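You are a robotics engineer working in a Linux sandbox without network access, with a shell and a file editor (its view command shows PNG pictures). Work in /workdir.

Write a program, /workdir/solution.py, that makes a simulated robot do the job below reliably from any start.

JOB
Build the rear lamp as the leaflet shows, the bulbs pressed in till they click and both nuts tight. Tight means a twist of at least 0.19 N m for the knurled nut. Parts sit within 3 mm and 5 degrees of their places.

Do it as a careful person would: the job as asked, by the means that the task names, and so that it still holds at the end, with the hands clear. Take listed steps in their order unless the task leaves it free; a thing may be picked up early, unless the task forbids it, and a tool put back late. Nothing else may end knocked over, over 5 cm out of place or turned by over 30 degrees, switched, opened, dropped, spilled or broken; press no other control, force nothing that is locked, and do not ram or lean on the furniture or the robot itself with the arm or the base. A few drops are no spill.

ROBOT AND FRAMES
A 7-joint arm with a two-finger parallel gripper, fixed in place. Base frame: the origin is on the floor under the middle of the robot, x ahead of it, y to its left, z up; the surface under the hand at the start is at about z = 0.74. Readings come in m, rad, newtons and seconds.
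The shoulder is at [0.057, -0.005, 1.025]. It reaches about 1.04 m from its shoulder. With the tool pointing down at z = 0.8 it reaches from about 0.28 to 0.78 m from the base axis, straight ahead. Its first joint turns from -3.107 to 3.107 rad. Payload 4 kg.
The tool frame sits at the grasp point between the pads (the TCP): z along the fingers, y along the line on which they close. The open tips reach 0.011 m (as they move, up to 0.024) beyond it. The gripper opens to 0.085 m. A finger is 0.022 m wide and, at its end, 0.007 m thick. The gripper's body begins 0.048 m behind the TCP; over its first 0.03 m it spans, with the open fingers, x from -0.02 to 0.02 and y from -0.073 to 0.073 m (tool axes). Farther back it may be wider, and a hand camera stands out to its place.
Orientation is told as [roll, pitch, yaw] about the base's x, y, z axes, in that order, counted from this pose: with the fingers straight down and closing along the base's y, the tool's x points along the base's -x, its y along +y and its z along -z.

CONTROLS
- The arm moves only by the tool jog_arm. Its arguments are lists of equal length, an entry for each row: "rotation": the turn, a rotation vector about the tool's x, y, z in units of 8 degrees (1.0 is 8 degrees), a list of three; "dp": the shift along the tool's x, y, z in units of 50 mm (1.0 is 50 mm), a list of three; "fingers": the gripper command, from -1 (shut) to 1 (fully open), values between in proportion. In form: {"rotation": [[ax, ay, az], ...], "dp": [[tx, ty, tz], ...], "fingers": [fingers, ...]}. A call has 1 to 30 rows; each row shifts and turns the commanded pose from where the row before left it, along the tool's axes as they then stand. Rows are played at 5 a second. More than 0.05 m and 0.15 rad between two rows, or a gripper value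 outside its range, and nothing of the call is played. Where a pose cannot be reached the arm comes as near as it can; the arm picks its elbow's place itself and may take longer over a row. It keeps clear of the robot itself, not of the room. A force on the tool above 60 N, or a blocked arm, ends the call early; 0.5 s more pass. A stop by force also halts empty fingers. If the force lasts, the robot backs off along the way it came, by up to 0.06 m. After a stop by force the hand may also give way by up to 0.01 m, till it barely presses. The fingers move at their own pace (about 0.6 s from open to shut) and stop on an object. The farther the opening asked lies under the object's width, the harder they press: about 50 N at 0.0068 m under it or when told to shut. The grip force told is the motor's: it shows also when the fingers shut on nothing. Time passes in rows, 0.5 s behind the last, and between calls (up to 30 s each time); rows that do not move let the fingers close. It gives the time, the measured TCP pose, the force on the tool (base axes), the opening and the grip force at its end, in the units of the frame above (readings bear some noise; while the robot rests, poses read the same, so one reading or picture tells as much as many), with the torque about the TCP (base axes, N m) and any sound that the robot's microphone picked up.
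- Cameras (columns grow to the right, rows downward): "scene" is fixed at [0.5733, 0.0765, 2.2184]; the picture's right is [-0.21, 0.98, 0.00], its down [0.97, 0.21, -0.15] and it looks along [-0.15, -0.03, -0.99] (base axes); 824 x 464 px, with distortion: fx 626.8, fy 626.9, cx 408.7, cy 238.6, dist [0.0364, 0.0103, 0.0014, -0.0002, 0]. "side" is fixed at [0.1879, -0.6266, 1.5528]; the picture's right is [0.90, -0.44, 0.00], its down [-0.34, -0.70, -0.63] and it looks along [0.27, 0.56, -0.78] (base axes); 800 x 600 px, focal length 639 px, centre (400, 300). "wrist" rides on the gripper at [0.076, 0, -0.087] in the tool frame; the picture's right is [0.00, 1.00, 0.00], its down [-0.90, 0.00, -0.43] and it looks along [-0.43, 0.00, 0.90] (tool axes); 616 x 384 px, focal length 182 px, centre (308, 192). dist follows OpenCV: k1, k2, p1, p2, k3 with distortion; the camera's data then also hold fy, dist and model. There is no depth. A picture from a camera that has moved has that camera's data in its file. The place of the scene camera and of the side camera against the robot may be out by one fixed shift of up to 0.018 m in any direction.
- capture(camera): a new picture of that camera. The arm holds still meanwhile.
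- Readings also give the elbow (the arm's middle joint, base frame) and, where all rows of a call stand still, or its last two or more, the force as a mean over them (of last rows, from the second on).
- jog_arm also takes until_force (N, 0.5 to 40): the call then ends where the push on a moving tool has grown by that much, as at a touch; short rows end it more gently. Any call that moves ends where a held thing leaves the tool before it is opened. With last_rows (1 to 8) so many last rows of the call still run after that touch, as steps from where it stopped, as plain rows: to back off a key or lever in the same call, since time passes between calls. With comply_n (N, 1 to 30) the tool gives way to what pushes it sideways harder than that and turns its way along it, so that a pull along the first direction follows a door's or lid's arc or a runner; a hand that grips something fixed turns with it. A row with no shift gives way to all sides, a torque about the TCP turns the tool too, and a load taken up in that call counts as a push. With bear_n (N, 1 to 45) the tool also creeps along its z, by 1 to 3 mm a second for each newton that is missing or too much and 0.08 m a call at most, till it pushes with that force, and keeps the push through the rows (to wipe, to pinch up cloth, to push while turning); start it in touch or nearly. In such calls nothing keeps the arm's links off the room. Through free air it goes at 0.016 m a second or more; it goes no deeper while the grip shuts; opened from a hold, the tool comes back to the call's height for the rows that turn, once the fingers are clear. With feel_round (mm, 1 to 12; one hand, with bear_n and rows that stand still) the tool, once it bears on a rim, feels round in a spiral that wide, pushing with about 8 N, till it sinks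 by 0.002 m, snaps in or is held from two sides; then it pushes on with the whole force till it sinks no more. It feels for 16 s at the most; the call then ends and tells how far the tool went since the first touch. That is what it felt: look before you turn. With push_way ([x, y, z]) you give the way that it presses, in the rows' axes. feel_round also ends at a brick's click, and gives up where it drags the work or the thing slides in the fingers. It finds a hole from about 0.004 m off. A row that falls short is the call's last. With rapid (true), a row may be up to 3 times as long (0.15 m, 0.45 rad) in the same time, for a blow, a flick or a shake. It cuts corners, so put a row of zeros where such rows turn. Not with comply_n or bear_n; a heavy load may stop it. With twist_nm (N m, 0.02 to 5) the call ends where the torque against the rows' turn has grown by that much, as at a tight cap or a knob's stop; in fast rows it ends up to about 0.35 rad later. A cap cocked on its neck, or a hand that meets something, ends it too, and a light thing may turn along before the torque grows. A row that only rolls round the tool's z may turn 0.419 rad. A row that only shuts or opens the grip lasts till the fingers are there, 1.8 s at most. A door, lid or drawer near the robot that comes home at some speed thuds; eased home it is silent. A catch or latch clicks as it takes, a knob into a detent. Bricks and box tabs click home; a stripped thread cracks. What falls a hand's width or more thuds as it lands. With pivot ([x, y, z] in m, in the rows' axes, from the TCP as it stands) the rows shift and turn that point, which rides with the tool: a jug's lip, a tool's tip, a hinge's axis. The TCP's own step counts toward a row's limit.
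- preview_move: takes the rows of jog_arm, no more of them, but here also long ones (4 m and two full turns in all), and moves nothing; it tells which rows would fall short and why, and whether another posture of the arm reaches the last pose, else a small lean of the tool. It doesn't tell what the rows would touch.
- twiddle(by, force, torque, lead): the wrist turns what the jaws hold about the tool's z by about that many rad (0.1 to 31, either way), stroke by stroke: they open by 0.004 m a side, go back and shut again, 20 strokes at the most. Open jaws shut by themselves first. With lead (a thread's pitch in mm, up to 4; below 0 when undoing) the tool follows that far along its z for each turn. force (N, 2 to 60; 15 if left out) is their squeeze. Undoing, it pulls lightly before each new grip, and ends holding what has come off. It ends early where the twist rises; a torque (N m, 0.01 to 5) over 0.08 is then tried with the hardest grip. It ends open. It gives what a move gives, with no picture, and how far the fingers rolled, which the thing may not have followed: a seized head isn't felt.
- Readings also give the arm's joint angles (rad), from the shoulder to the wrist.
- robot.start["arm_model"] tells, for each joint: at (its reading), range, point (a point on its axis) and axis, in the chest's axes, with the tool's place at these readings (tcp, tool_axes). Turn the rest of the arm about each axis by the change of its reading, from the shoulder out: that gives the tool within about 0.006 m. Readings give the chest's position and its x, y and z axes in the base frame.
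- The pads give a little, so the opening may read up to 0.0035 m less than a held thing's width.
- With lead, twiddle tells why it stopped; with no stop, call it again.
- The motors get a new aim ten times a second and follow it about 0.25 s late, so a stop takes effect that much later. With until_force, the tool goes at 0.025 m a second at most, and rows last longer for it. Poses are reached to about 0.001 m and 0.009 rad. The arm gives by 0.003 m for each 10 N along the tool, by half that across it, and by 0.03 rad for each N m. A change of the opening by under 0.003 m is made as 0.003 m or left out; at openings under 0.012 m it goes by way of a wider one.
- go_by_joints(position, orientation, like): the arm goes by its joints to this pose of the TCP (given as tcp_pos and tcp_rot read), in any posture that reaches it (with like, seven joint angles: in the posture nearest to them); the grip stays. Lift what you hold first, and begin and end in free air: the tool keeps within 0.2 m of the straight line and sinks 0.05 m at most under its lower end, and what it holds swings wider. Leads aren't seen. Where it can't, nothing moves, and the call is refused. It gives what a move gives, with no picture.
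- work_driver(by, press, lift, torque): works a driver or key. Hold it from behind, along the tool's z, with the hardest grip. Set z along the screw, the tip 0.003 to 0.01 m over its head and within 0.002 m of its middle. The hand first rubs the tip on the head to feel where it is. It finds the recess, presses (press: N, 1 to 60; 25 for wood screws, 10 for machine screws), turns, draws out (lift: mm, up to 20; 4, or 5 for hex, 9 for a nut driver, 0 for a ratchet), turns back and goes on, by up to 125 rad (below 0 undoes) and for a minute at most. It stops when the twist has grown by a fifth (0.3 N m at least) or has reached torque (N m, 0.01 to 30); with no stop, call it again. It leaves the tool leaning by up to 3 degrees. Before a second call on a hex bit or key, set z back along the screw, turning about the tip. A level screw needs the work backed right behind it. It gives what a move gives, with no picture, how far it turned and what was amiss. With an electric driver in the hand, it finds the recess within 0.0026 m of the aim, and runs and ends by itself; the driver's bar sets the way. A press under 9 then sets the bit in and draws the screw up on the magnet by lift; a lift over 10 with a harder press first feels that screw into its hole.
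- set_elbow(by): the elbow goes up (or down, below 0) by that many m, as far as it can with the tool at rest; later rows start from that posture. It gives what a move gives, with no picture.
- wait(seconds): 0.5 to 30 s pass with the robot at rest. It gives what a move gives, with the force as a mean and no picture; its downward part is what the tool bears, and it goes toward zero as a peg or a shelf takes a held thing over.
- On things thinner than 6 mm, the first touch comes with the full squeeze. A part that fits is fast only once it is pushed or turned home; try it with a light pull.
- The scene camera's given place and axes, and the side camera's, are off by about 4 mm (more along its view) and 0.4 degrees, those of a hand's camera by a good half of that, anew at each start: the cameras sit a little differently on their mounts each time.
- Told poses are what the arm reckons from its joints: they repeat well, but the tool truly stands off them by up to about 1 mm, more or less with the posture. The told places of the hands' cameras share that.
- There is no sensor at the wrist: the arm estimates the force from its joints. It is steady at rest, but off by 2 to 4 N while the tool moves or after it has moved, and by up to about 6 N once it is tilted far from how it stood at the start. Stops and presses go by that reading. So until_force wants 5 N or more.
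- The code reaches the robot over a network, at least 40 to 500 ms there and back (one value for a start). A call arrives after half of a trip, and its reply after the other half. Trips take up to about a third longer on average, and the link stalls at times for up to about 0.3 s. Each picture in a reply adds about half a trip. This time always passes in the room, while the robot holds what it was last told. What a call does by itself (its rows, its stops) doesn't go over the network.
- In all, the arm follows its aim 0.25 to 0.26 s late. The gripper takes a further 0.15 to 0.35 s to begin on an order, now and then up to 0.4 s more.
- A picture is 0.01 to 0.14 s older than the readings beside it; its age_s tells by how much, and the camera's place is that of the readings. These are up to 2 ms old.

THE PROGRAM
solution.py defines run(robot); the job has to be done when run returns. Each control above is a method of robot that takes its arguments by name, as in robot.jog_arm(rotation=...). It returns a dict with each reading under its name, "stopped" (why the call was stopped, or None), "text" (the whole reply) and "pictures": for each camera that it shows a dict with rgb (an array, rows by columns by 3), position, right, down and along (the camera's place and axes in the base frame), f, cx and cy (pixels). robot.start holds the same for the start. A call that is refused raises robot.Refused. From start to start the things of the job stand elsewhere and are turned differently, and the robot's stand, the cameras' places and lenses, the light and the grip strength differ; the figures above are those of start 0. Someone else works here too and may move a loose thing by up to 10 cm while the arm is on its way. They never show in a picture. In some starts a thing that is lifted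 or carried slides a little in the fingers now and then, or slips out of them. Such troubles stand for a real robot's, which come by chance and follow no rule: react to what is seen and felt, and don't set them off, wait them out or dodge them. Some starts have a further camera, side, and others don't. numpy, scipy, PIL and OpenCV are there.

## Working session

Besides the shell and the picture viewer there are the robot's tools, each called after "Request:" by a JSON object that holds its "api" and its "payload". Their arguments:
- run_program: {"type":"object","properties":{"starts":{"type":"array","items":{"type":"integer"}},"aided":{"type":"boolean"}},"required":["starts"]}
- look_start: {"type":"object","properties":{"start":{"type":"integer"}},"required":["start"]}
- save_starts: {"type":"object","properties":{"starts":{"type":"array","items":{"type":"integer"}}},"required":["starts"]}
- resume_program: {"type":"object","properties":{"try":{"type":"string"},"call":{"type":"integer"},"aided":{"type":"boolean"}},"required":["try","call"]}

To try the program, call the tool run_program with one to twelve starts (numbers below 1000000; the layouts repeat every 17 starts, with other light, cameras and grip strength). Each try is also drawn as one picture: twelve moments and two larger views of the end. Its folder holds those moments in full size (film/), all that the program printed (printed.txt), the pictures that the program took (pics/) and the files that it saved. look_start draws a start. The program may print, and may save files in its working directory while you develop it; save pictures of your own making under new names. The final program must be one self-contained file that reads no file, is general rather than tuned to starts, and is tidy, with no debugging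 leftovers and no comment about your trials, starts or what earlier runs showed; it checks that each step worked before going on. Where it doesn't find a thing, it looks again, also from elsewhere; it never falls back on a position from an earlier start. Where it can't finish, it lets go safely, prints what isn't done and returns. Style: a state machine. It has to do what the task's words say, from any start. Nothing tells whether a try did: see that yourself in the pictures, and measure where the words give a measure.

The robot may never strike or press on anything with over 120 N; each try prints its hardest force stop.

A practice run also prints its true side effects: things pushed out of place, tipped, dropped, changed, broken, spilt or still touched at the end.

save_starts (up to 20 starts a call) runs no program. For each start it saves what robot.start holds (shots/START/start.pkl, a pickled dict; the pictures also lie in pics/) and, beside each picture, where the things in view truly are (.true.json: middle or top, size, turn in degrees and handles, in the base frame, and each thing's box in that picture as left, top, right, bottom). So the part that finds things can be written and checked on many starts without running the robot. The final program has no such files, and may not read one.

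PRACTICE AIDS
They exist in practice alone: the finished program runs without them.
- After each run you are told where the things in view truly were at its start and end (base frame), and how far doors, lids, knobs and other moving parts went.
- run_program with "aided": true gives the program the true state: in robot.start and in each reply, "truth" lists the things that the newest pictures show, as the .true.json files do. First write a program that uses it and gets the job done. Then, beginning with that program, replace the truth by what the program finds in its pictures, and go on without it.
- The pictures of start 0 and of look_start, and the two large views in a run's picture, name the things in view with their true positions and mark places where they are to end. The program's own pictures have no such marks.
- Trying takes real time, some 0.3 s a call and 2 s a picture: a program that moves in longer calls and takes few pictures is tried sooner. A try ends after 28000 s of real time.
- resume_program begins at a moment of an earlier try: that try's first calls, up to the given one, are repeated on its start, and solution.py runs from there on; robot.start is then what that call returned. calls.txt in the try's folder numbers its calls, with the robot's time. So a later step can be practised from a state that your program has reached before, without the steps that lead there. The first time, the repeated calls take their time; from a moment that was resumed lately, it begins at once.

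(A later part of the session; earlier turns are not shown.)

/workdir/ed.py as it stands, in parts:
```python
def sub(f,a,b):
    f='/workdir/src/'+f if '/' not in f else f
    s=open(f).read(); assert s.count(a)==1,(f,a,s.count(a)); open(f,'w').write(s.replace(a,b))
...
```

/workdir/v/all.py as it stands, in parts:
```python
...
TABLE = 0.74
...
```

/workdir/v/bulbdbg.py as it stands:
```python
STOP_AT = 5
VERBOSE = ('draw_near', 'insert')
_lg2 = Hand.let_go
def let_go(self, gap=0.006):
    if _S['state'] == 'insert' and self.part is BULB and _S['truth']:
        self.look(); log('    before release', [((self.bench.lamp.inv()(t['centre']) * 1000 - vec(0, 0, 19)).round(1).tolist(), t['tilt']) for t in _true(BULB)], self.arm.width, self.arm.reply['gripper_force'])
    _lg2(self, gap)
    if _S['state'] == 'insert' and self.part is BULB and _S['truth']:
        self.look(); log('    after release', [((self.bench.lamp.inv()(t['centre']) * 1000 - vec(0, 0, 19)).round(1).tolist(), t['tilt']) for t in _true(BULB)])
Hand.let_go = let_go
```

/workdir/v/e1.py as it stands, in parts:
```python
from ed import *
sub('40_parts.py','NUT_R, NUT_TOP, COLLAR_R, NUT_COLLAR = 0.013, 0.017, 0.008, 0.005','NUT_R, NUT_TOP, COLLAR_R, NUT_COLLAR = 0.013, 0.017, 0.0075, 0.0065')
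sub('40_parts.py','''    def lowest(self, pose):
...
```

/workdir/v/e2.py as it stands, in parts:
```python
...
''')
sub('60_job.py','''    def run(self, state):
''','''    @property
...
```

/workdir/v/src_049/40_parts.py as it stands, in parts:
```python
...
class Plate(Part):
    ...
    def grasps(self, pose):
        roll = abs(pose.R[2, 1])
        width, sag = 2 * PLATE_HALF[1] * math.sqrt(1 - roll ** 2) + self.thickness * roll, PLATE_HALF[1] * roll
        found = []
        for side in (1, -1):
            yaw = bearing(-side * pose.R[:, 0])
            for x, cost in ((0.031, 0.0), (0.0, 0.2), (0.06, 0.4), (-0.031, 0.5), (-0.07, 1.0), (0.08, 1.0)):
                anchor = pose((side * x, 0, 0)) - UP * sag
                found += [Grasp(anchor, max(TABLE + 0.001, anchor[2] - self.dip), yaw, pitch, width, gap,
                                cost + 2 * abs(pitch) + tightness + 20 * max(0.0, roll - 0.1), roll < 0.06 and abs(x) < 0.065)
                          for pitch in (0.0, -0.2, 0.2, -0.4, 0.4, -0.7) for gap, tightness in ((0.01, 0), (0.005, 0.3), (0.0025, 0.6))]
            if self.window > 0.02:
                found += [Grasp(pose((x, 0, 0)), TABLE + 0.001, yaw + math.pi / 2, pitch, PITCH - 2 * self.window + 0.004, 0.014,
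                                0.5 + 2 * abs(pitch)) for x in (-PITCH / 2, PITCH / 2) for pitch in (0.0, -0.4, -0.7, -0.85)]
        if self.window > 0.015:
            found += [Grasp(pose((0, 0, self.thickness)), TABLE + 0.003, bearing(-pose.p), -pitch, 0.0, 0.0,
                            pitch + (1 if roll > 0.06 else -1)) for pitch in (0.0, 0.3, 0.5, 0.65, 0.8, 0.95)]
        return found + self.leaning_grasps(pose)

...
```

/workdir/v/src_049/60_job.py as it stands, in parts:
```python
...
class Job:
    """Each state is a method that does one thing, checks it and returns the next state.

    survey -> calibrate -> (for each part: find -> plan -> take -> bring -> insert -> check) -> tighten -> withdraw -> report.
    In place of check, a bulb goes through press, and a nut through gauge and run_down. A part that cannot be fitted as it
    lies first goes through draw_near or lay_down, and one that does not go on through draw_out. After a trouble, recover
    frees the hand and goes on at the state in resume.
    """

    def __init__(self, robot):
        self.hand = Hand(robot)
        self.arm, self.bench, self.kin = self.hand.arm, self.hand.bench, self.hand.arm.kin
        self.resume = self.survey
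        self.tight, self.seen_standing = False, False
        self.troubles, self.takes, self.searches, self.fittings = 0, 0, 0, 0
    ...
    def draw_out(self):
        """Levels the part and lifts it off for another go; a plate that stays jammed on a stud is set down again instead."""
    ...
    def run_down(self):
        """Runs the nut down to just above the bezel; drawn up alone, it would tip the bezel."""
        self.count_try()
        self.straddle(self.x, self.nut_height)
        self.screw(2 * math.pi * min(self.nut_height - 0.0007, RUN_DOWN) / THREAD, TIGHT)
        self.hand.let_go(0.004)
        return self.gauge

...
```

```bash
cd /workdir && grep -v "^      fit" runs/050_start301/log.txt | cut -c1-230 | sed -n 4,80p
```

```text
      cal [ 0.3 -1.  -5.8  0.7  4.8 -1.4 -1.4 -1.8 -0.2  0.9] share 0.91 n 1031
    lamp [ 0.4897 -0.0013  0.7718] 1.5717 leaflet [0.7297 0.049  0.74  ] 0.0 mount [ 0.3 -1.  -5.8] [ 0.7  4.8 -1.4]
[find] step 0 call 24 shot 8 t=145 p=[ 0.488 -0.059  0.855] q=[ 0.1  0.5  0.3  1.8 -0.2  0.8  1.9]
    found gasket [0.4394 0.1525 0.7584] tilt 0.62 [([0.439, 0.154, 0.759], 36)] cpu 2.9
[plan] step 0 call 31 shot 11 t=157 p=[0.362 0.214 0.864] q=[ 1.1  0.4  0.6  2.1 -0.4  0.8  0.1]
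    grasp 78 cost 11.06 risk 0.00 ease 1.00 pitch 0.20 w 0.049/0.069 rest [ 0.6409 -0.0313  0.7582] plates 0 cpu 2.1
[take] step 0 call 32 shot 12 t=157 p=[0.362 0.214 0.864] q=[ 1.1  0.4  0.6  2.1 -0.4  0.8  0.1]
      #33 jog_arm t=162 p=[0.3787, 0.1234, 0.8081] F=[1.0, -0.1, 1.4] T=[-0.11, -0.09, -0.2] w=0.0692/0 stop='' heard=None 
      #34 jog_arm t=163 p=[0.3786, 0.1237, 0.808] F=[0.0, 0.1, 1.7] T=[-0.12, -0.19, -0.11] w=0.0692/0 stop='' heard=None 
      #36 jog_arm t=163 p=[0.3787, 0.1237, 0.8081] F=[-0.1, 0.1, 1.7] T=[-0.11, -0.2, -0.11] w=0.0692/0 stop='' heard=None 
      #37 jog_arm t=166 p=[0.3788, 0.1238, 0.7624] F=[-0.1, 0.7, 2.4] T=[-0.3, -0.02, 0.06] w=0.0692/0 stop='' heard=None 
      #38 jog_arm t=167 p=[0.3789, 0.124, 0.7628] F=[-0.1, 0.6, 2.5] T=[-0.29, -0.04, 0.06] w=0.0692/0 stop='' heard=None 
      #40 jog_arm t=168 p=[0.3783, 0.124, 0.7633] F=[1.4, -0.8, 1.0] T=[0.08, 0.26, -0.04] w=0.0692/0 stop='' heard=None 
      #41 jog_arm t=169 p=[0.3791, 0.1246, 0.7643] F=[0.4, -1.2, 0.8] T=[0.13, 0.04, -0.12] w=0.0692/0 stop='' heard=None 
      #42 jog_arm t=170 p=[0.3776, 0.1248, 0.7633] F=[-0.1, -0.5, 0.1] T=[0.04, -0.02, -0.11] w=0.0692/0 stop='' heard=None 
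      #43 jog_arm t=171 p=[0.3792, 0.1249, 0.7635] F=[-0.8, 0.2, 0.4] T=[0.0, -0.12, -0.09] w=0.0692/0 stop='' heard=None 
      #44 jog_arm t=173 p=[0.3767, 0.1301, 0.7655] F=[-2.1, 6.7, 5.5] T=[0.12, 0.29, 0.41] w=0.0048/56 stop='' heard=None 
      #45 wait t=174 p=[0.3766, 0.1301, 0.7655] F=[-2.0, 6.7, 5.5] T=[0.11, 0.32, 0.46] w=0.0048/57 stop='' heard=None 
      #46 jog_arm t=176 p=[0.3789, 0.1246, 0.7927] F=[0.5, 1.7, -0.2] T=[-0.25, 0.01, -0.22] w=0.0044/0 stop='' heard=None 
      #47 wait t=178 p=[0.3791, 0.1246, 0.7928] F=[-0.2, 1.3, 0.9] T=[-0.21, -0.04, -0.23] w=0.0040/56 stop='' heard=None 
[lay_down] step 0 call 47 shot 14 t=178 p=[0.379 0.125 0.793] q=[ 0.7  0.7  0.5  2.  -0.4  0.8  0.5]
      #48 jog_arm t=181 p=[0.6063, -0.1078, 0.7974] F=[1.2, -0.3, 1.4] T=[-0.11, -0.09, -0.23] w=0.0040/57 stop='' heard=None 
      #49 jog_arm t=182 p=[0.6052, -0.1082, 0.8599] F=[1.7, 0.5, -0.5] T=[-0.19, 0.2, -0.31] w=0.0040/56 stop='' heard=None 
      #50 jog_arm t=184 p=[0.5663, -0.1011, 1.0371] F=[0.2, 0.8, 0.2] T=[-0.16, 0.03, -0.13] w=0.0040/56 stop='' heard=None 
      #51 go_by_joints t=191 p=[0.454, -0.0684, 1.1198] F=[1.4, -0.5, -0.1] T=[0.07, 0.21, -0.11] w=0.0040/56 stop='' heard=None 
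      #52 jog_arm t=197 p=[0.6114, -0.0945, 0.7974] F=[0.3, 0.5, 0.6] T=[-0.26, 0.1, -0.14] w=0.0040/56 stop='' heard=None 
      #53 jog_arm t=198 p=[0.6111, -0.0947, 0.7887] F=[0.2, 0.4, 1.2] T=[-0.34, 0.2, -0.25] w=0.0040/56 stop='touch' heard=None 
      #54 jog_arm t=200 p=[0.6113, -0.0949, 0.7883] F=[1.9, 0.3, -0.1] T=[-0.13, 0.4, -0.32] w=0.0484/0 stop='' heard=None 
      #55 jog_arm t=201 p=[0.6111, -0.0951, 0.849] F=[0.3, 0.6, -1.3] T=[-0.46, 0.1, -0.41] w=0.0484/0 stop='' heard=None 
[find] step 0 call 55 shot 14 t=201 p=[ 0.611 -0.095  0.849] q=[-0.1  1.1 -0.2  0.7  0.3  1.7  1.5]
    found gasket [ 0.6366 -0.0347  0.7423] tilt 0.00 [([0.637, -0.033, 0.742], 0)] cpu 0.9
[plan] step 0 call 62 shot 16 t=211 p=[ 0.58  -0.118  0.863] q=[-0.2  0.7  0.1  1.5 -0.1  1.   0.2]
    grasp 0 cost 0.00 risk 0.00 ease 1.00 pitch 0.00 w 0.058/0.078 rest None plates 0 cpu 2.1
[take] step 0 call 62 shot 16 t=211 p=[ 0.58  -0.118  0.863] q=[-0.2  0.7  0.1  1.5 -0.1  1.   0.2]
      #63 jog_arm t=216 p=[0.6419, -0.004, 0.8009] F=[0.3, 0.0, 1.7] T=[-0.16, 0.15, -0.07] w=0.0784/0 stop='' heard=None 
      #64 jog_arm t=217 p=[0.6423, -0.0044, 0.8005] F=[-0.3, -0.2, 0.4] T=[-0.13, 0.01, -0.15] w=0.0784/0 stop='' heard=None 
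      #66 jog_arm t=218 p=[0.6423, -0.0044, 0.8006] F=[-0.4, -0.2, 0.5] T=[-0.14, -0.01, -0.14] w=0.0784/0 stop='' heard=None 
      #67 jog_arm t=221 p=[0.6426, -0.004, 0.759] F=[0.2, 1.1, 0.1] T=[-0.25, 0.1, 0.11] w=0.0784/0 stop='' heard=None 
      #68 jog_arm t=222 p=[0.6429, -0.004, 0.7595] F=[0.2, 1.1, 0.1] T=[-0.26, 0.1, 0.11] w=0.0784/0 stop='' heard=None 
      #70 jog_arm t=223 p=[0.6412, -0.0037, 0.7596] F=[1.9, 1.0, 0.4] T=[-0.23, 0.32, -0.02] w=0.0784/0 stop='' heard=None 
      #71 jog_arm t=224 p=[0.6428, -0.0038, 0.7596] F=[0.2, 0.3, 0.5] T=[-0.21, 0.08, -0.06] w=0.0784/0 stop='' heard=None 
      #72 jog_arm t=224 p=[0.6417, -0.0037, 0.7599] F=[-0.2, 0.4, 1.4] T=[-0.02, 0.03, -0.12] w=0.0784/0 stop='' heard=None 
      #73 jog_arm t=225 p=[0.6422, -0.0042, 0.7607] F=[0.4, 0.0, 0.0] T=[-0.15, 0.01, -0.14] w=0.0784/0 stop='' heard=None 
      #74 jog_arm t=228 p=[0.6449, -0.004, 0.7674] F=[0.3, 0.2, 10.6] T=[-0.45, 0.02, -0.03] w=0.0000/49 stop='' heard=None 
      #75 wait t=229 p=[0.6449, -0.004, 0.7674] F=[0.4, 0.1, 10.5] T=[-0.43, 0.03, -0.03] w=0.0000/50 stop='' heard=None 
      #76 jog_arm t=231 p=[0.6452, -0.0038, 0.7672] F=[0.6, 1.0, 0.2] T=[-0.4, -0.03, -0.02] w=0.0780/0 stop='' heard=None 
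>> trouble: the fingers did not close on the gasket
[recover] step 0 call 76 shot 18 t=231 p=[ 0.645 -0.004  0.767] q=[-0.2  1.  -0.3  1.3  0.3  0.9  1.2]
[find] step 0 call 77 shot 18 t=232 p=[ 0.642 -0.005  0.81 ] q=[-0.2  0.9 -0.3  1.3  0.3  1.   1.2]
    found gasket [ 0.6534 -0.0374  0.7421] tilt 0.00 [([0.654, -0.036, 0.742], 0)] cpu 0.8
[plan] step 0 call 84 shot 20 t=241 p=[ 0.575 -0.121  0.864] q=[-0.2  0.7  0.1  1.5 -0.   1.   0.2]
    grasp 0 cost 0.00 risk 0.00 ease 1.00 pitch 0.00 w 0.058/0.078 rest None plates 0 cpu 1.8
[take] step 0 call 84 shot 20 t=241 p=[ 0.575 -0.121  0.864] q=[-0.2  0.7  0.1  1.5 -0.   1.   0.2]
      #85 jog_arm t=246 p=[0.6577, -0.007, 0.8016] F=[0.9, 0.9, 0.3] T=[-0.33, 0.15, -0.23] w=0.0780/0 stop='' heard=None 
      #86 jog_arm t=247 p=[0.6577, -0.0069, 0.8015] F=[0.9, 0.9, 0.3] T=[-0.33, 0.15, -0.23] w=0.0780/0 stop='' heard=None 
      #88 jog_arm t=248 p=[0.6577, -0.007, 0.8015] F=[0.9, 0.8, 0.4] T=[-0.32, 0.16, -0.23] w=0.0780/0 stop='' heard=None 
      #89 jog_arm t=250 p=[0.6578, -0.0074, 0.7595] F=[0.1, 0.8, 1.5] T=[-0.32, 0.02, 0.07] w=0.0780/0 stop='' heard=None 
      #90 jog_arm t=252 p=[0.658, -0.0071, 0.7601] F=[0.1, 0.7, 1.6] T=[-0.29, 0.03, 0.07] w=0.0780/0 stop='' heard=None 
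      #92 jog_arm t=253 p=[0.6587, -0.0063, 0.7601] F=[0.7, -1.1, 1.3] T=[-0.08, 0.04, -0.01] w=0.0780/0 stop='' heard=None 
      #93 jog_arm t=254 p=[0.6582, -0.0063, 0.76] F=[0.6, -0.8, 0.4] T=[-0.03, 0.0, -0.06] w=0.0580/60 stop='' heard=None 
      #94 jog_arm t=256 p=[0.6585, -0.0062, 0.7902] F=[1.3, 0.5, -1.1] T=[-0.17, 0.11, -0.27] w=0.0580/60 stop='' heard=None 
[bring] step 0 call 94 shot 22 t=256 p=[ 0.658 -0.006  0.79 ] q=[-0.2  1.  -0.3  1.2  0.3  1.   1.2]
      held [-31.2  -0.   17.6] now [ 0.9 -0.1  0.2] 0.2  TRUE [ 0.2 -0.5  0.6] 0
      held [-31.2  -0.   17.6] now [ 0.9 -0.   0. ] 0.1  TRUE [ 0.4 -0.1  0.3] 0
    lined up [  -0.2    0.1   39.3 -125.2    0.6   39.5]
[insert] step 0 call 105 shot 24 t=271 p=[ 0.489 -0.032  0.831] q=[ 0.2  0.6  0.5  1.9 -0.4  0.7 -1.2]
      height 39.5 (enough 20.0) low 39.1
      #107 jog_arm t=277 p=[0.4894, -0.0313, 0.7922] F=[1.4, 1.6, 0.7] T=[-0.39, 0.18, 0.05] w=0.0580/59 stop='touch' heard=None 
      held [-31.2  -0.   17.6] now [ 0.9 -0.  -0. ] 0.2  TRUE [-0.  -0.3  0.6] 0
      height 0.7 (enough 20.0) low 0.7
[check] step 0 call 111 shot 25 t=281 p=[ 0.49  -0.031  0.852] q=[ 0.3  0.6  0.5  1.9 -0.3  0.8 -1.2]
    seen gasket [-0.7  0.   0.6] 0.003 end_step
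    true [[0.3, -0.3, 2.2, 0]]
END STEP
```

```bash
cd /workdir && python - <<'E'
from ed import *
sub('40_parts.py',"max(TABLE + 0.001, anchor[2] - self.dip)","max(TABLE + 0.0004, anchor[2] - self.dip)")
sub('60_job.py',"In place of check, a bulb goes through press, and a nut through gauge and run_down. A part that cannot be fitted as it\n    lies first goes through draw_near or lay_down, and one that does not go on through draw_out. After a trouble, recover\n    frees the hand and goes on at the state in resume.",
"In place of check, a bulb goes through press (after a doubt, look_in_socket first), and a nut through gauge and run_down.\n    A part that cannot be fitted as it lies first goes through draw_near or lay_down, and one that does not go on through\n    draw_out. After a trouble, recover frees the hand and goes on at the state in resume.")
E
cat > drops3.py <<'E'

def PLAN_DROPS(rng):
    return {0: float(rng.uniform(0.3, 1.0)), 1: float(rng.uniform(0.3, 1.0)), int(rng.choice([2, 3, 4])): float(rng.uniform(0.1, 1.0))}
E
./build.sh hooks.py drops3.py v/stop_after.py v/bulbdbg.py
```

```text
(no output)
```

Request:
{"api": "run_program", "payload": {"starts": [305,120,121,122,123,124,125,126,127,128,129,130], "aided": true}}

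```text
start 305: the program ran to its end; ended at 1431 s after 550 calls; force stops 0; side effects: none; picture: runs/051_start305/film.png
truly, at the start (base frame, m): lamp gasket middle [0.315, 0.581, 0.756], turned 47.0 degrees; lamp reflector middle [0.254, 0.636, 0.762], turned 45.0 degrees; amber lens middle [0.401, 0.302, 0.756], turned 5.0 degrees; red lens middle [0.681, 0.398, 0.756], turned 44.0 degrees; white lens middle [0.621, 0.49, 0.756], turned 131.0 degrees; lamp bezel middle [0.165, 0.697, 0.757], turned 46.0 degrees; lamp bulb middle [0.488, 0.185, 0.749], turned -116.0 degrees; lamp bulb middle [0.767, 0.062, 0.749], turned -102.0 degrees; lamp bulb middle [0.738, 0.241, 0.749], turned -17.0 degrees; knurled nut middle [0.658, 0.105, 0.748], turned -104.0 degrees; knurled nut middle [0.319, 0.348, 0.748], turned 119.0 degrees
truly, at the end (base frame, m): lamp gasket middle [0.445, 0.374, 0.756], turned 135.0 degrees; lamp reflector middle [0.254, 0.636, 0.762], turned 45.0 degrees; amber lens middle [0.401, 0.302, 0.756], turned 5.0 degrees; red lens middle [0.681, 0.398, 0.756], turned 44.0 degrees; white lens middle [0.621, 0.49, 0.756], turned 131.0 degrees; lamp bezel middle [0.165, 0.697, 0.757], turned 46.0 degrees; lamp bulb middle [0.488, 0.185, 0.749], turned -116.0 degrees; lamp bulb middle [0.767, 0.062, 0.749], turned -102.0 degrees; lamp bulb middle [0.738, 0.241, 0.749], turned -17.0 degrees; knurled nut middle [0.658, 0.105, 0.748], turned -104.0 degrees; knurled nut middle [0.319, 0.348, 0.748], turned 119.0 degrees
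take the gasket@0/66; !no way to take the gasket@0/73; !no way to take the gasket@0/80; !no way to take the gasket@0/87; !the gasket is not in sight@0/212; !no way to take the gasket@0/219; !no way to take the gasket@0/226; !no way to take the gasket@0/233; !no way to take the gasket@0/240; !no way to take the gasket@0/247; !the gasket is not in sight@0/371; !no way to take the gasket@0/378; !no way to take the gasket@0/385; !no way to take the gasket@0/392; !no way to take the gasket@0/399; !no way to take the gasket@0/406; !the gasket is not in sight@0/532; !no way to take the gasket@0/540; !no way to take the gasket@0/547; not done: fit the gasket, fit the reflector, fit the bulb, f@0/550

start 120: the program ran to its end; ended at 692 s after 426 calls; force stops 0; side effects: none; picture: runs/051_start120/film.png
truly, at the start (base frame, m): lamp gasket middle [0.283, 0.537, 0.756], turned 45.0 degrees; lamp reflector middle [0.262, 0.614, 0.762], turned -131.0 degrees; amber lens middle [0.572, 0.486, 0.756], turned 129.0 degrees; red lens middle [0.813, 0.231, 0.756], turned 56.0 degrees; white lens middle [0.504, 0.535, 0.756], turned -2.0 degrees; lamp bezel middle [0.133, 0.673, 0.757], turned 43.0 degrees; lamp bulb middle [0.554, 0.177, 0.749], turned 78.0 degrees; lamp bulb middle [0.655, 0.343, 0.749], turned 10.0 degrees; lamp bulb middle [0.838, 0.391, 0.749], turned -71.0 degrees; knurled nut middle [0.637, 0.266, 0.748], turned -32.0 degrees; knurled nut middle [0.41, 0.252, 0.748], turned -33.0 degrees
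truly, at the end (base frame, m): lamp gasket middle [0.452, 0.383, 0.774], turned 135.0 degrees; lamp reflector middle [0.453, 0.383, 0.784], turned -45.0 degrees; amber lens middle [0.572, 0.486, 0.756], turned 129.0 degrees; red lens middle [0.813, 0.231, 0.756], turned 56.0 degrees; white lens middle [0.504, 0.535, 0.756], turned -2.0 degrees; lamp bezel middle [0.133, 0.673, 0.757], turned 43.0 degrees; lamp bulb middle [0.452, 0.382, 0.791], turned -94.0 degrees; lamp bulb middle [0.409, 0.426, 0.791], turned -173.0 degrees; lamp bulb middle [0.496, 0.338, 0.791], turned -77.0 degrees; knurled nut middle [0.637, 0.266, 0.748], turned -32.0 degrees; knurled nut middle [0.413, 0.251, 0.748], turned -33.0 degrees; leaflet middle [0.636, 0.683, 0.873], turned -49.0 degrees
DROP; !the part left the fingers@0/57; DROP; !the part left the fingers@1/129; slid@2; DROP; THUD(bring); !the part left the fingers@3/262

start 121: the program ran to its end; ended at 2949 s after 1514 calls; force stops 0; side effects: none; picture: runs/051_start121/film.png
truly, at the start (base frame, m): lamp gasket middle [0.311, 0.617, 0.756], turned 47.0 degrees; lamp reflector middle [0.219, 0.672, 0.762], turned 45.0 degrees; amber lens middle [0.755, 0.345, 0.756], turned -59.0 degrees; red lens middle [0.629, 0.49, 0.756], turned -91.0 degrees; white lens middle [0.323, 0.418, 0.756], turned 150.0 degrees; lamp bezel middle [0.144, 0.74, 0.757], turned 36.0 degrees; lamp bulb middle [0.46, 0.209, 0.749], turned 90.0 degrees; lamp bulb middle [0.577, 0.211, 0.749], turned 168.0 degrees; lamp bulb middle [0.435, 0.333, 0.749], turned -132.0 degrees; knurled nut middle [0.561, 0.136, 0.748], turned 143.0 degrees; knurled nut middle [0.635, 0.154, 0.748], turned 165.0 degrees
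truly, at the end (base frame, m): lamp gasket middle [0.454, 0.453, 0.774], turned -45.0 degrees; lamp reflector middle [0.453, 0.453, 0.784], turned -45.0 degrees; amber lens middle [0.755, 0.345, 0.756], turned -59.0 degrees; red lens middle [0.629, 0.49, 0.756], turned -91.0 degrees; white lens middle [0.281, 0.383, 0.756], turned 149.0 degrees; lamp bezel middle [0.144, 0.74, 0.757], turned 36.0 degrees; lamp bulb middle [0.46, 0.209, 0.749], turned 90.0 degrees; lamp bulb middle [0.577, 0.211, 0.749], turned 168.0 degrees; lamp bulb middle [0.433, 0.324, 0.749], turned 152.0 degrees; knurled nut middle [0.561, 0.136, 0.748], turned 143.0 degrees; knurled nut middle [0.635, 0.154, 0.748], turned 165.0 degrees
is not in its place@1/336; !the reflector is not in sight@1/461; !the reflector is not in its place@1/504; !the fingers did not close on the reflector@1/523; slid@1; !the reflector is not in its place@1/570; !the reflector is not in its place@1/614; !the reflector is no longer where it was@1/628; !the reflector is not in sight@1/756; slid@1; !the reflector is not in its place@1/800; slid@1; !the reflector does not go on from this hold@1/1044; !the reflector is not in its place@1/1091; slid@1; !the reflector does not go on from this hold@1/1338; !the reflector is not in its place@1/1384; !the reflector is not in sight@1/1511; not done: fit the reflector, fit the bulb, fit the bulb, fit@1/1514

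start 122: the program ran to its end; ended at 595 s after 378 calls; force stops 0; side effects: none; picture: runs/051_start122/film.png
truly, at the start (base frame, m): lamp gasket middle [0.256, 0.565, 0.756], turned 38.0 degrees; lamp reflector middle [0.184, 0.636, 0.762], turned 45.0 degrees; amber lens middle [0.454, 0.555, 0.756], turned -44.0 degrees; red lens middle [0.587, 0.309, 0.756], turned -80.0 degrees; white lens middle [0.689, 0.39, 0.756], turned 139.0 degrees; lamp bezel middle [0.117, 0.685, 0.757], turned 46.0 degrees; lamp bulb middle [0.434, 0.262, 0.749], turned -131.0 degrees; lamp bulb middle [0.491, 0.499, 0.749], turned -130.0 degrees; lamp bulb middle [0.431, 0.171, 0.749], turned 175.0 degrees; knurled nut middle [0.539, 0.152, 0.748], turned 81.0 degrees; knurled nut middle [0.52, 0.203, 0.748], turned -32.0 degrees
truly, at the end (base frame, m): lamp gasket middle [0.418, 0.418, 0.774], turned -45.0 degrees; lamp reflector middle [0.417, 0.418, 0.784], turned -45.0 degrees; amber lens middle [0.454, 0.555, 0.756], turned -44.0 degrees; red lens middle [0.59, 0.305, 0.756], turned -83.0 degrees; white lens middle [0.689, 0.39, 0.756], turned 139.0 degrees; lamp bezel middle [0.117, 0.685, 0.757], turned 46.0 degrees; lamp bulb middle [0.417, 0.417, 0.791], turned -175.0 degrees; lamp bulb middle [0.461, 0.374, 0.791], turned 62.0 degrees; lamp bulb middle [0.373, 0.461, 0.791], turned -179.0 degrees; knurled nut middle [0.539, 0.152, 0.748], turned 81.0 degrees; knurled nut middle [0.52, 0.203, 0.748], turned -32.0 degrees; leaflet middle [0.566, 0.693, 0.873], turned -53.0 degrees
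DROP; !the part left the fingers@0/50; DROP; !the part left the fingers@1/113; DROP; !the part left the fingers@4/325

start 123: the program ran to its end; ended at 672 s after 417 calls; force stops 0; side effects: none; picture: runs/051_start123/film.png
truly, at the start (base frame, m): lamp gasket middle [0.243, 0.484, 0.756], turned 52.0 degrees; lamp reflector middle [0.035, 0.672, 0.748], turned 44.0 degrees; amber lens middle [0.621, -0.02, 0.756], turned -141.0 degrees; red lens middle [0.845, 0.223, 0.756], turned 174.0 degrees; white lens middle [0.384, 0.138, 0.756], turned -79.0 degrees; lamp bezel middle [0.164, 0.552, 0.757], turned 42.0 degrees; lamp bulb middle [0.733, 0.17, 0.749], turned 155.0 degrees; lamp bulb middle [0.605, 0.279, 0.749], turned 147.0 degrees; lamp bulb middle [0.579, 0.452, 0.749], turned 111.0 degrees; knurled nut middle [0.291, 0.326, 0.748], turned 143.0 degrees; knurled nut middle [0.494, -0.027, 0.748], turned -165.0 degrees
truly, at the end (base frame, m): lamp gasket middle [0.416, 0.347, 0.774], turned -45.0 degrees; lamp reflector middle [0.417, 0.345, 0.784], turned 135.0 degrees; amber lens middle [0.621, -0.02, 0.756], turned -141.0 degrees; red lens middle [0.845, 0.223, 0.756], turned 174.0 degrees; white lens middle [0.384, 0.138, 0.756], turned -79.0 degrees; lamp bezel middle [0.164, 0.552, 0.757], turned 42.0 degrees; lamp bulb middle [0.373, 0.39, 0.791], turned -171.0 degrees; lamp bulb middle [0.461, 0.303, 0.791], turned 143.0 degrees; lamp bulb middle [0.417, 0.347, 0.791], turned -73.0 degrees; knurled nut middle [0.285, 0.323, 0.748], turned 143.0 degrees; knurled nut middle [0.494, -0.027, 0.748], turned -165.0 degrees; leaflet middle [0.731, 0.508, 0.873], turned -44.0 degrees
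DROP; !the part left the fingers@0/53; DROP; !the part left the fingers@1/121; slid@1; slid@2; DROP; !the part left the fingers@3/266; slid@3; slid@4

start 124: the program ran to its end; ended at 728 s after 380 calls; force stops 0; side effects: none; picture: runs/051_start124/film.png
truly, at the start (base frame, m): lamp gasket middle [0.234, 0.634, 0.756], turned 42.0 degrees; lamp reflector middle [0.184, 0.707, 0.762], turned 45.0 degrees; amber lens middle [0.435, 0.261, 0.756], turned -30.0 degrees; red lens middle [0.823, 0.328, 0.756], turned -78.0 degrees; white lens middle [0.441, 0.604, 0.756], turned -10.0 degrees; lamp bezel middle [0.105, 0.808, 0.756], turned 50.0 degrees; lamp bulb middle [0.496, 0.293, 0.749], turned 8.0 degrees; lamp bulb middle [0.631, 0.449, 0.749], turned -133.0 degrees; lamp bulb middle [0.581, 0.188, 0.749], turned -15.0 degrees; knurled nut middle [0.535, 0.525, 0.748], turned -27.0 degrees; knurled nut middle [0.685, 0.284, 0.748], turned -33.0 degrees
truly, at the end (base frame, m): 
DROP; !the part left the fingers@0/49; DROP; !the part left the fingers@1/119; slid@2; DROP; !the part left the fingers@3/240

start 125: the program ran to its end; ended at 1577 s after 767 calls; force stops 0; side effects: none; picture: runs/051_start125/film.png
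truly, at the start (base frame, m): lamp gasket middle [0.294, 0.543, 0.756], turned 46.0 degrees; lamp reflector middle [0.219, 0.601, 0.762], turned 45.0 degrees; amber lens middle [0.622, 0.4, 0.756], turned 106.0 degrees; red lens middle [0.821, 0.366, 0.756], turned 4.0 degrees; white lens middle [0.52, 0.473, 0.756], turned 8.0 degrees; lamp bezel middle [0.178, 0.704, 0.755], turned 47.0 degrees; lamp bulb middle [0.67, 0.197, 0.749], turned -107.0 degrees; lamp bulb middle [0.617, 0.03, 0.749], turned -139.0 degrees; lamp bulb middle [0.327, 0.252, 0.749], turned 113.0 degrees; knurled nut middle [0.304, 0.348, 0.748], turned -96.0 degrees; knurled nut middle [0.578, 0.099, 0.748], turned 87.0 degrees
truly, at the end (base frame, m): lamp gasket middle [0.452, 0.383, 0.774], turned -45.0 degrees; lamp reflector middle [0.452, 0.383, 0.784], turned 135.0 degrees; amber lens middle [0.622, 0.4, 0.756], turned 106.0 degrees; red lens middle [0.821, 0.366, 0.756], turned 4.0 degrees; white lens middle [0.52, 0.473, 0.756], turned 8.0 degrees; lamp bezel middle [0.178, 0.704, 0.755], turned 47.0 degrees; lamp bulb middle [0.67, 0.197, 0.749], turned -107.0 degrees; lamp bulb middle [0.617, 0.03, 0.749], turned -139.0 degrees; lamp bulb middle [0.327, 0.252, 0.749], turned 113.0 degrees; knurled nut middle [0.282, 0.341, 0.748], turned -90.0 degrees; knurled nut middle [0.578, 0.099, 0.748], turned 87.0 degrees
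n sight@1/333; !no way to take the reflector@1/340; !no way to take the reflector@1/347; !no way to take the reflector@1/354; !no way to take the reflector@1/361; !no way to take the reflector@1/368; !the reflector is no longer where it was@1/398; !the reflector is no longer where it was@1/439; !the reflector is no longer where it was@1/476; SLIP(lay_down); !the part left the fingers@1/532; slid@1; !the reflector is not in its place@1/615; slid@1; !the reflector is not in its place@1/661; slid@1; !the reflector is not in its place@1/707; !the reflector is no longer where it was@1/721; !the reflector is not in its place@1/764; not done: fit the reflector, fit the bulb, fit the bulb, fit@1/767

start 126: the program ran to its end; ended at 1163 s after 690 calls; force stops 0; side effects: none; picture: runs/051_start126/film.png
truly, at the start (base frame, m): lamp gasket middle [0.199, 0.599, 0.756], turned 46.0 degrees; lamp reflector middle [0.148, 0.672, 0.762], turned 45.0 degrees; amber lens middle [0.497, 0.505, 0.756], turned 78.0 degrees; red lens middle [0.493, 0.158, 0.756], turned -4.0 degrees; white lens middle [0.683, 0.289, 0.756], turned 79.0 degrees; lamp bezel middle [0.077, 0.723, 0.757], turned 47.0 degrees; lamp bulb middle [0.713, 0.153, 0.749], turned -100.0 degrees; lamp bulb middle [0.571, 0.124, 0.749], turned -19.0 degrees; lamp bulb middle [0.256, 0.342, 0.749], turned -37.0 degrees; knurled nut middle [0.541, 0.427, 0.748], turned 103.0 degrees; knurled nut middle [0.468, 0.251, 0.748], turned 81.0 degrees
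truly, at the end (base frame, m): 
DROP; !the part left the fingers@0/50; slid@0; DROP; !the part left the fingers@1/120; DROP; THUD(bring); !the part left the fingers@2/183; !go_by_joints was refused: it found no way there; no@4/360; !go_by_joints was refused: it found no way there; no@4/387; !go_by_joints was refused: it found no way there; no@4/415; !go_by_joints was refused: it found no way there; no@4/445; !go_by_joints was refused: it found no way there; no@4/473; !the bulb is not in sight@4/617

start 127: the program ran to its end; ended at 1302 s after 871 calls; force stops 0; side effects: none; picture: runs/051_start127/film.png
truly, at the start (base frame, m): lamp gasket middle [0.512, 0.572, 0.756], turned 2.0 degrees; lamp reflector middle [0.53, 0.67, 0.762], turned 0.0 degrees; amber lens middle [0.602, 0.016, 0.756], turned -5.0 degrees; red lens middle [0.672, 0.299, 0.756], turned -134.0 degrees; white lens middle [0.446, 0.157, 0.756], turned 82.0 degrees; lamp bezel middle [0.52, 0.802, 0.755], turned 1.0 degrees; lamp bulb middle [0.762, -0.073, 0.749], turned 29.0 degrees; lamp bulb middle [0.617, -0.166, 0.749], turned 94.0 degrees; lamp bulb middle [0.446, 0.325, 0.749], turned -15.0 degrees; knurled nut middle [0.399, 0.425, 0.748], turned 30.0 degrees; knurled nut middle [0.66, 0.069, 0.748], turned -87.0 degrees
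truly, at the end (base frame, m): lamp gasket middle [0.541, 0.35, 0.774], turned 90.0 degrees; lamp reflector middle [0.541, 0.351, 0.784], turned -90.0 degrees; amber lens middle [0.602, 0.016, 0.756], turned -5.0 degrees; red lens middle [0.672, 0.299, 0.756], turned -134.0 degrees; white lens middle [0.446, 0.157, 0.756], turned 82.0 degrees; lamp bezel middle [0.52, 0.802, 0.755], turned 1.0 degrees; lamp bulb middle [0.54, 0.288, 0.791], turned 141.0 degrees; lamp bulb middle [0.54, 0.35, 0.791], turned 25.0 degrees; lamp bulb middle [0.54, 0.412, 0.791], turned 139.0 degrees; knurled nut middle [0.391, 0.427, 0.748], turned 25.0 degrees; knurled nut middle [0.66, 0.069, 0.748], turned -87.0 degrees; leaflet middle [0.884, 0.434, 0.873], turned -80.0 degrees
ft the fingers@0/51; slid@0; slid@0; DROP; !the part left the fingers@1/136; !the reflector is not in its place@1/214; slid@1; !the reflector is not in its place@1/261; !the reflector is no longer where it was@1/271; slid@1; !the reflector is not in its place@1/318; slid@1; slid@1; slid@1; slid@1; !something is in the way at the bulb@2/401; !something is in the way at the bulb@2/414; !something is in the way at the bulb@2/452; !something is in the way at the bulb@2/465; SLIP(bring); !the part left the fingers@2/513; !something is in the way at the bulb@2/558; !something is in the way at the bulb@2/571; !something is in the way at the bulb@2/659; slid@2; DROP; !the part left the fingers@3/738

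start 128: the program ran to its end; ended at 1253 s after 715 calls; force stops 0; side effects: none; picture: runs/051_start128/film.png
truly, at the start (base frame, m): lamp gasket middle [0.565, 0.164, 0.755], turned -13.0 degrees; lamp reflector middle [0.48, 0.27, 0.762], turned 0.0 degrees; amber lens middle [0.557, -0.437, 0.756], turned 45.0 degrees; red lens middle [0.573, -0.256, 0.756], turned 145.0 degrees; white lens middle [0.406, -0.466, 0.756], turned 104.0 degrees; lamp bezel middle [0.498, 0.367, 0.757], turned 8.0 degrees; lamp bulb middle [0.353, -0.173, 0.749], turned -24.0 degrees; lamp bulb middle [0.6, -0.104, 0.749], turned -2.0 degrees; lamp bulb middle [0.4, -0.151, 0.749], turned -3.0 degrees; knurled nut middle [0.393, -0.226, 0.748], turned -42.0 degrees; knurled nut middle [0.361, -0.305, 0.748], turned 138.0 degrees
truly, at the end (base frame, m): lamp gasket middle [0.49, -0.05, 0.774], turned -90.0 degrees; lamp reflector middle [0.491, -0.049, 0.784], turned 90.0 degrees; amber lens middle [0.557, -0.437, 0.756], turned 45.0 degrees; red lens middle [0.573, -0.256, 0.756], turned 145.0 degrees; white lens middle [0.406, -0.466, 0.756], turned 104.0 degrees; lamp bezel middle [0.498, 0.367, 0.757], turned 8.0 degrees; lamp bulb middle [0.49, 0.012, 0.791], turned -22.0 degrees; lamp bulb middle [0.49, -0.05, 0.791], turned -55.0 degrees; lamp bulb middle [0.49, -0.112, 0.791], turned 128.0 degrees; knurled nut middle [0.393, -0.226, 0.748], turned -42.0 degrees; knurled nut middle [0.361, -0.305, 0.748], turned 138.0 degrees; leaflet middle [0.833, -0.138, 0.873], turned -85.0 degrees
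DROP; !the part left the fingers@0/49; SLIP(lay_down); !the part left the fingers@0/82; slid@0; DROP; !the part left the fingers@1/147; unseen@2; unseen@2; unseen@2; unseen@2; unseen@2; unseen@2; unseen@2; unseen@2; unseen@2; unseen@2; unseen@2; unseen@2; unseen@2; unseen@2; unseen@2; !the bulb does not go on from this hold@2/428; DROP; !the part left the fingers@3/504; slid@3; !something is in the way at the bulb@4/587; !the bulb does not come free@4/611; !something is in the way at the bulb@4/627; !something is in the way at the bulb@4/642

start 129: the program ran to its end; ended at 641 s after 405 calls; force stops 0; side effects: none; picture: runs/051_start129/film.png
truly, at the start (base frame, m): lamp gasket middle [0.528, 0.566, 0.756], turned 8.0 degrees; lamp reflector middle [0.53, 0.67, 0.762], turned 0.0 degrees; amber lens middle [0.732, 0.091, 0.756], turned -68.0 degrees; red lens middle [0.5, -0.071, 0.756], turned 21.0 degrees; white lens middle [0.65, 0.168, 0.756], turned -82.0 degrees; lamp bezel middle [0.555, 0.782, 0.757], turned -5.0 degrees; lamp bulb middle [0.475, 0.225, 0.752], turned -166.0 degrees; lamp bulb middle [0.4, 0.057, 0.749], turned -5.0 degrees; lamp bulb middle [0.688, 0.368, 0.749], turned 166.0 degrees; knurled nut middle [0.44, 0.18, 0.748], turned -160.0 degrees; knurled nut middle [0.366, 0.266, 0.748], turned 3.0 degrees
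truly, at the end (base frame, m): lamp gasket middle [0.54, 0.35, 0.774], turned 90.0 degrees; lamp reflector middle [0.541, 0.35, 0.784], turned 90.0 degrees; amber lens middle [0.732, 0.091, 0.756], turned -68.0 degrees; red lens middle [0.5, -0.071, 0.756], turned 21.0 degrees; white lens middle [0.65, 0.168, 0.756], turned -82.0 degrees; lamp bezel middle [0.555, 0.782, 0.757], turned -5.0 degrees; lamp bulb middle [0.54, 0.288, 0.791], turned 120.0 degrees; lamp bulb middle [0.54, 0.35, 0.791], turned 45.0 degrees; lamp bulb middle [0.54, 0.412, 0.791], turned 178.0 degrees; knurled nut middle [0.44, 0.18, 0.748], turned -160.0 degrees; knurled nut middle [0.366, 0.266, 0.748], turned 3.0 degrees; leaflet middle [0.862, 0.377, 0.873], turned -93.0 degrees
DROP; !the part left the fingers@0/50; DROP; !the part left the fingers@1/121; DROP; !the part left the fingers@3/292

start 130: the program ran to its end; ended at 821 s after 524 calls; force stops 0; side effects: none; picture: runs/051_start130/film.png
truly, at the start (base frame, m): lamp gasket middle [0.212, 0.527, 0.756], turned 46.0 degrees; lamp reflector middle [0.148, 0.601, 0.762], turned 45.0 degrees; amber lens middle [0.477, 0.442, 0.756], turned 96.0 degrees; red lens middle [0.503, 0.057, 0.756], turned -76.0 degrees; white lens middle [0.255, 0.317, 0.756], turned -56.0 degrees; lamp bezel middle [0.047, 0.663, 0.757], turned 56.0 degrees; lamp bulb middle [0.352, 0.191, 0.749], turned -101.0 degrees; lamp bulb middle [0.551, 0.356, 0.749], turned -29.0 degrees; lamp bulb middle [0.656, 0.291, 0.749], turned -144.0 degrees; knurled nut middle [0.418, 0.172, 0.748], turned 13.0 degrees; knurled nut middle [0.609, 0.042, 0.748], turned 122.0 degrees
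truly, at the end (base frame, m): lamp gasket middle [0.382, 0.381, 0.774], turned 135.0 degrees; lamp reflector middle [0.381, 0.382, 0.784], turned 135.0 degrees; amber lens middle [0.477, 0.442, 0.756], turned 96.0 degrees; red lens middle [0.503, 0.057, 0.756], turned -76.0 degrees; white lens middle [0.239, 0.296, 0.756], turned -53.0 degrees; lamp bezel middle [0.047, 0.663, 0.757], turned 56.0 degrees; lamp bulb middle [0.338, 0.426, 0.791], turned -170.0 degrees; lamp bulb middle [0.382, 0.382, 0.791], turned -42.0 degrees; lamp bulb middle [0.426, 0.338, 0.791], turned -80.0 degrees; knurled nut middle [0.418, 0.172, 0.748], turned 13.0 degrees; knurled nut middle [0.609, 0.042, 0.748], turned 122.0 degrees; leaflet middle [0.637, 0.612, 0.873], turned -64.0 degrees
DROP; !the part left the fingers@0/49; slid@0; !the part left the fingers@0/78; SLIP(recover); DROP; !the part left the fingers@1/151; slid@1; slid@2; DROP; !the part left the fingers@3/355; slid@3; unseen@4; slid@4
```

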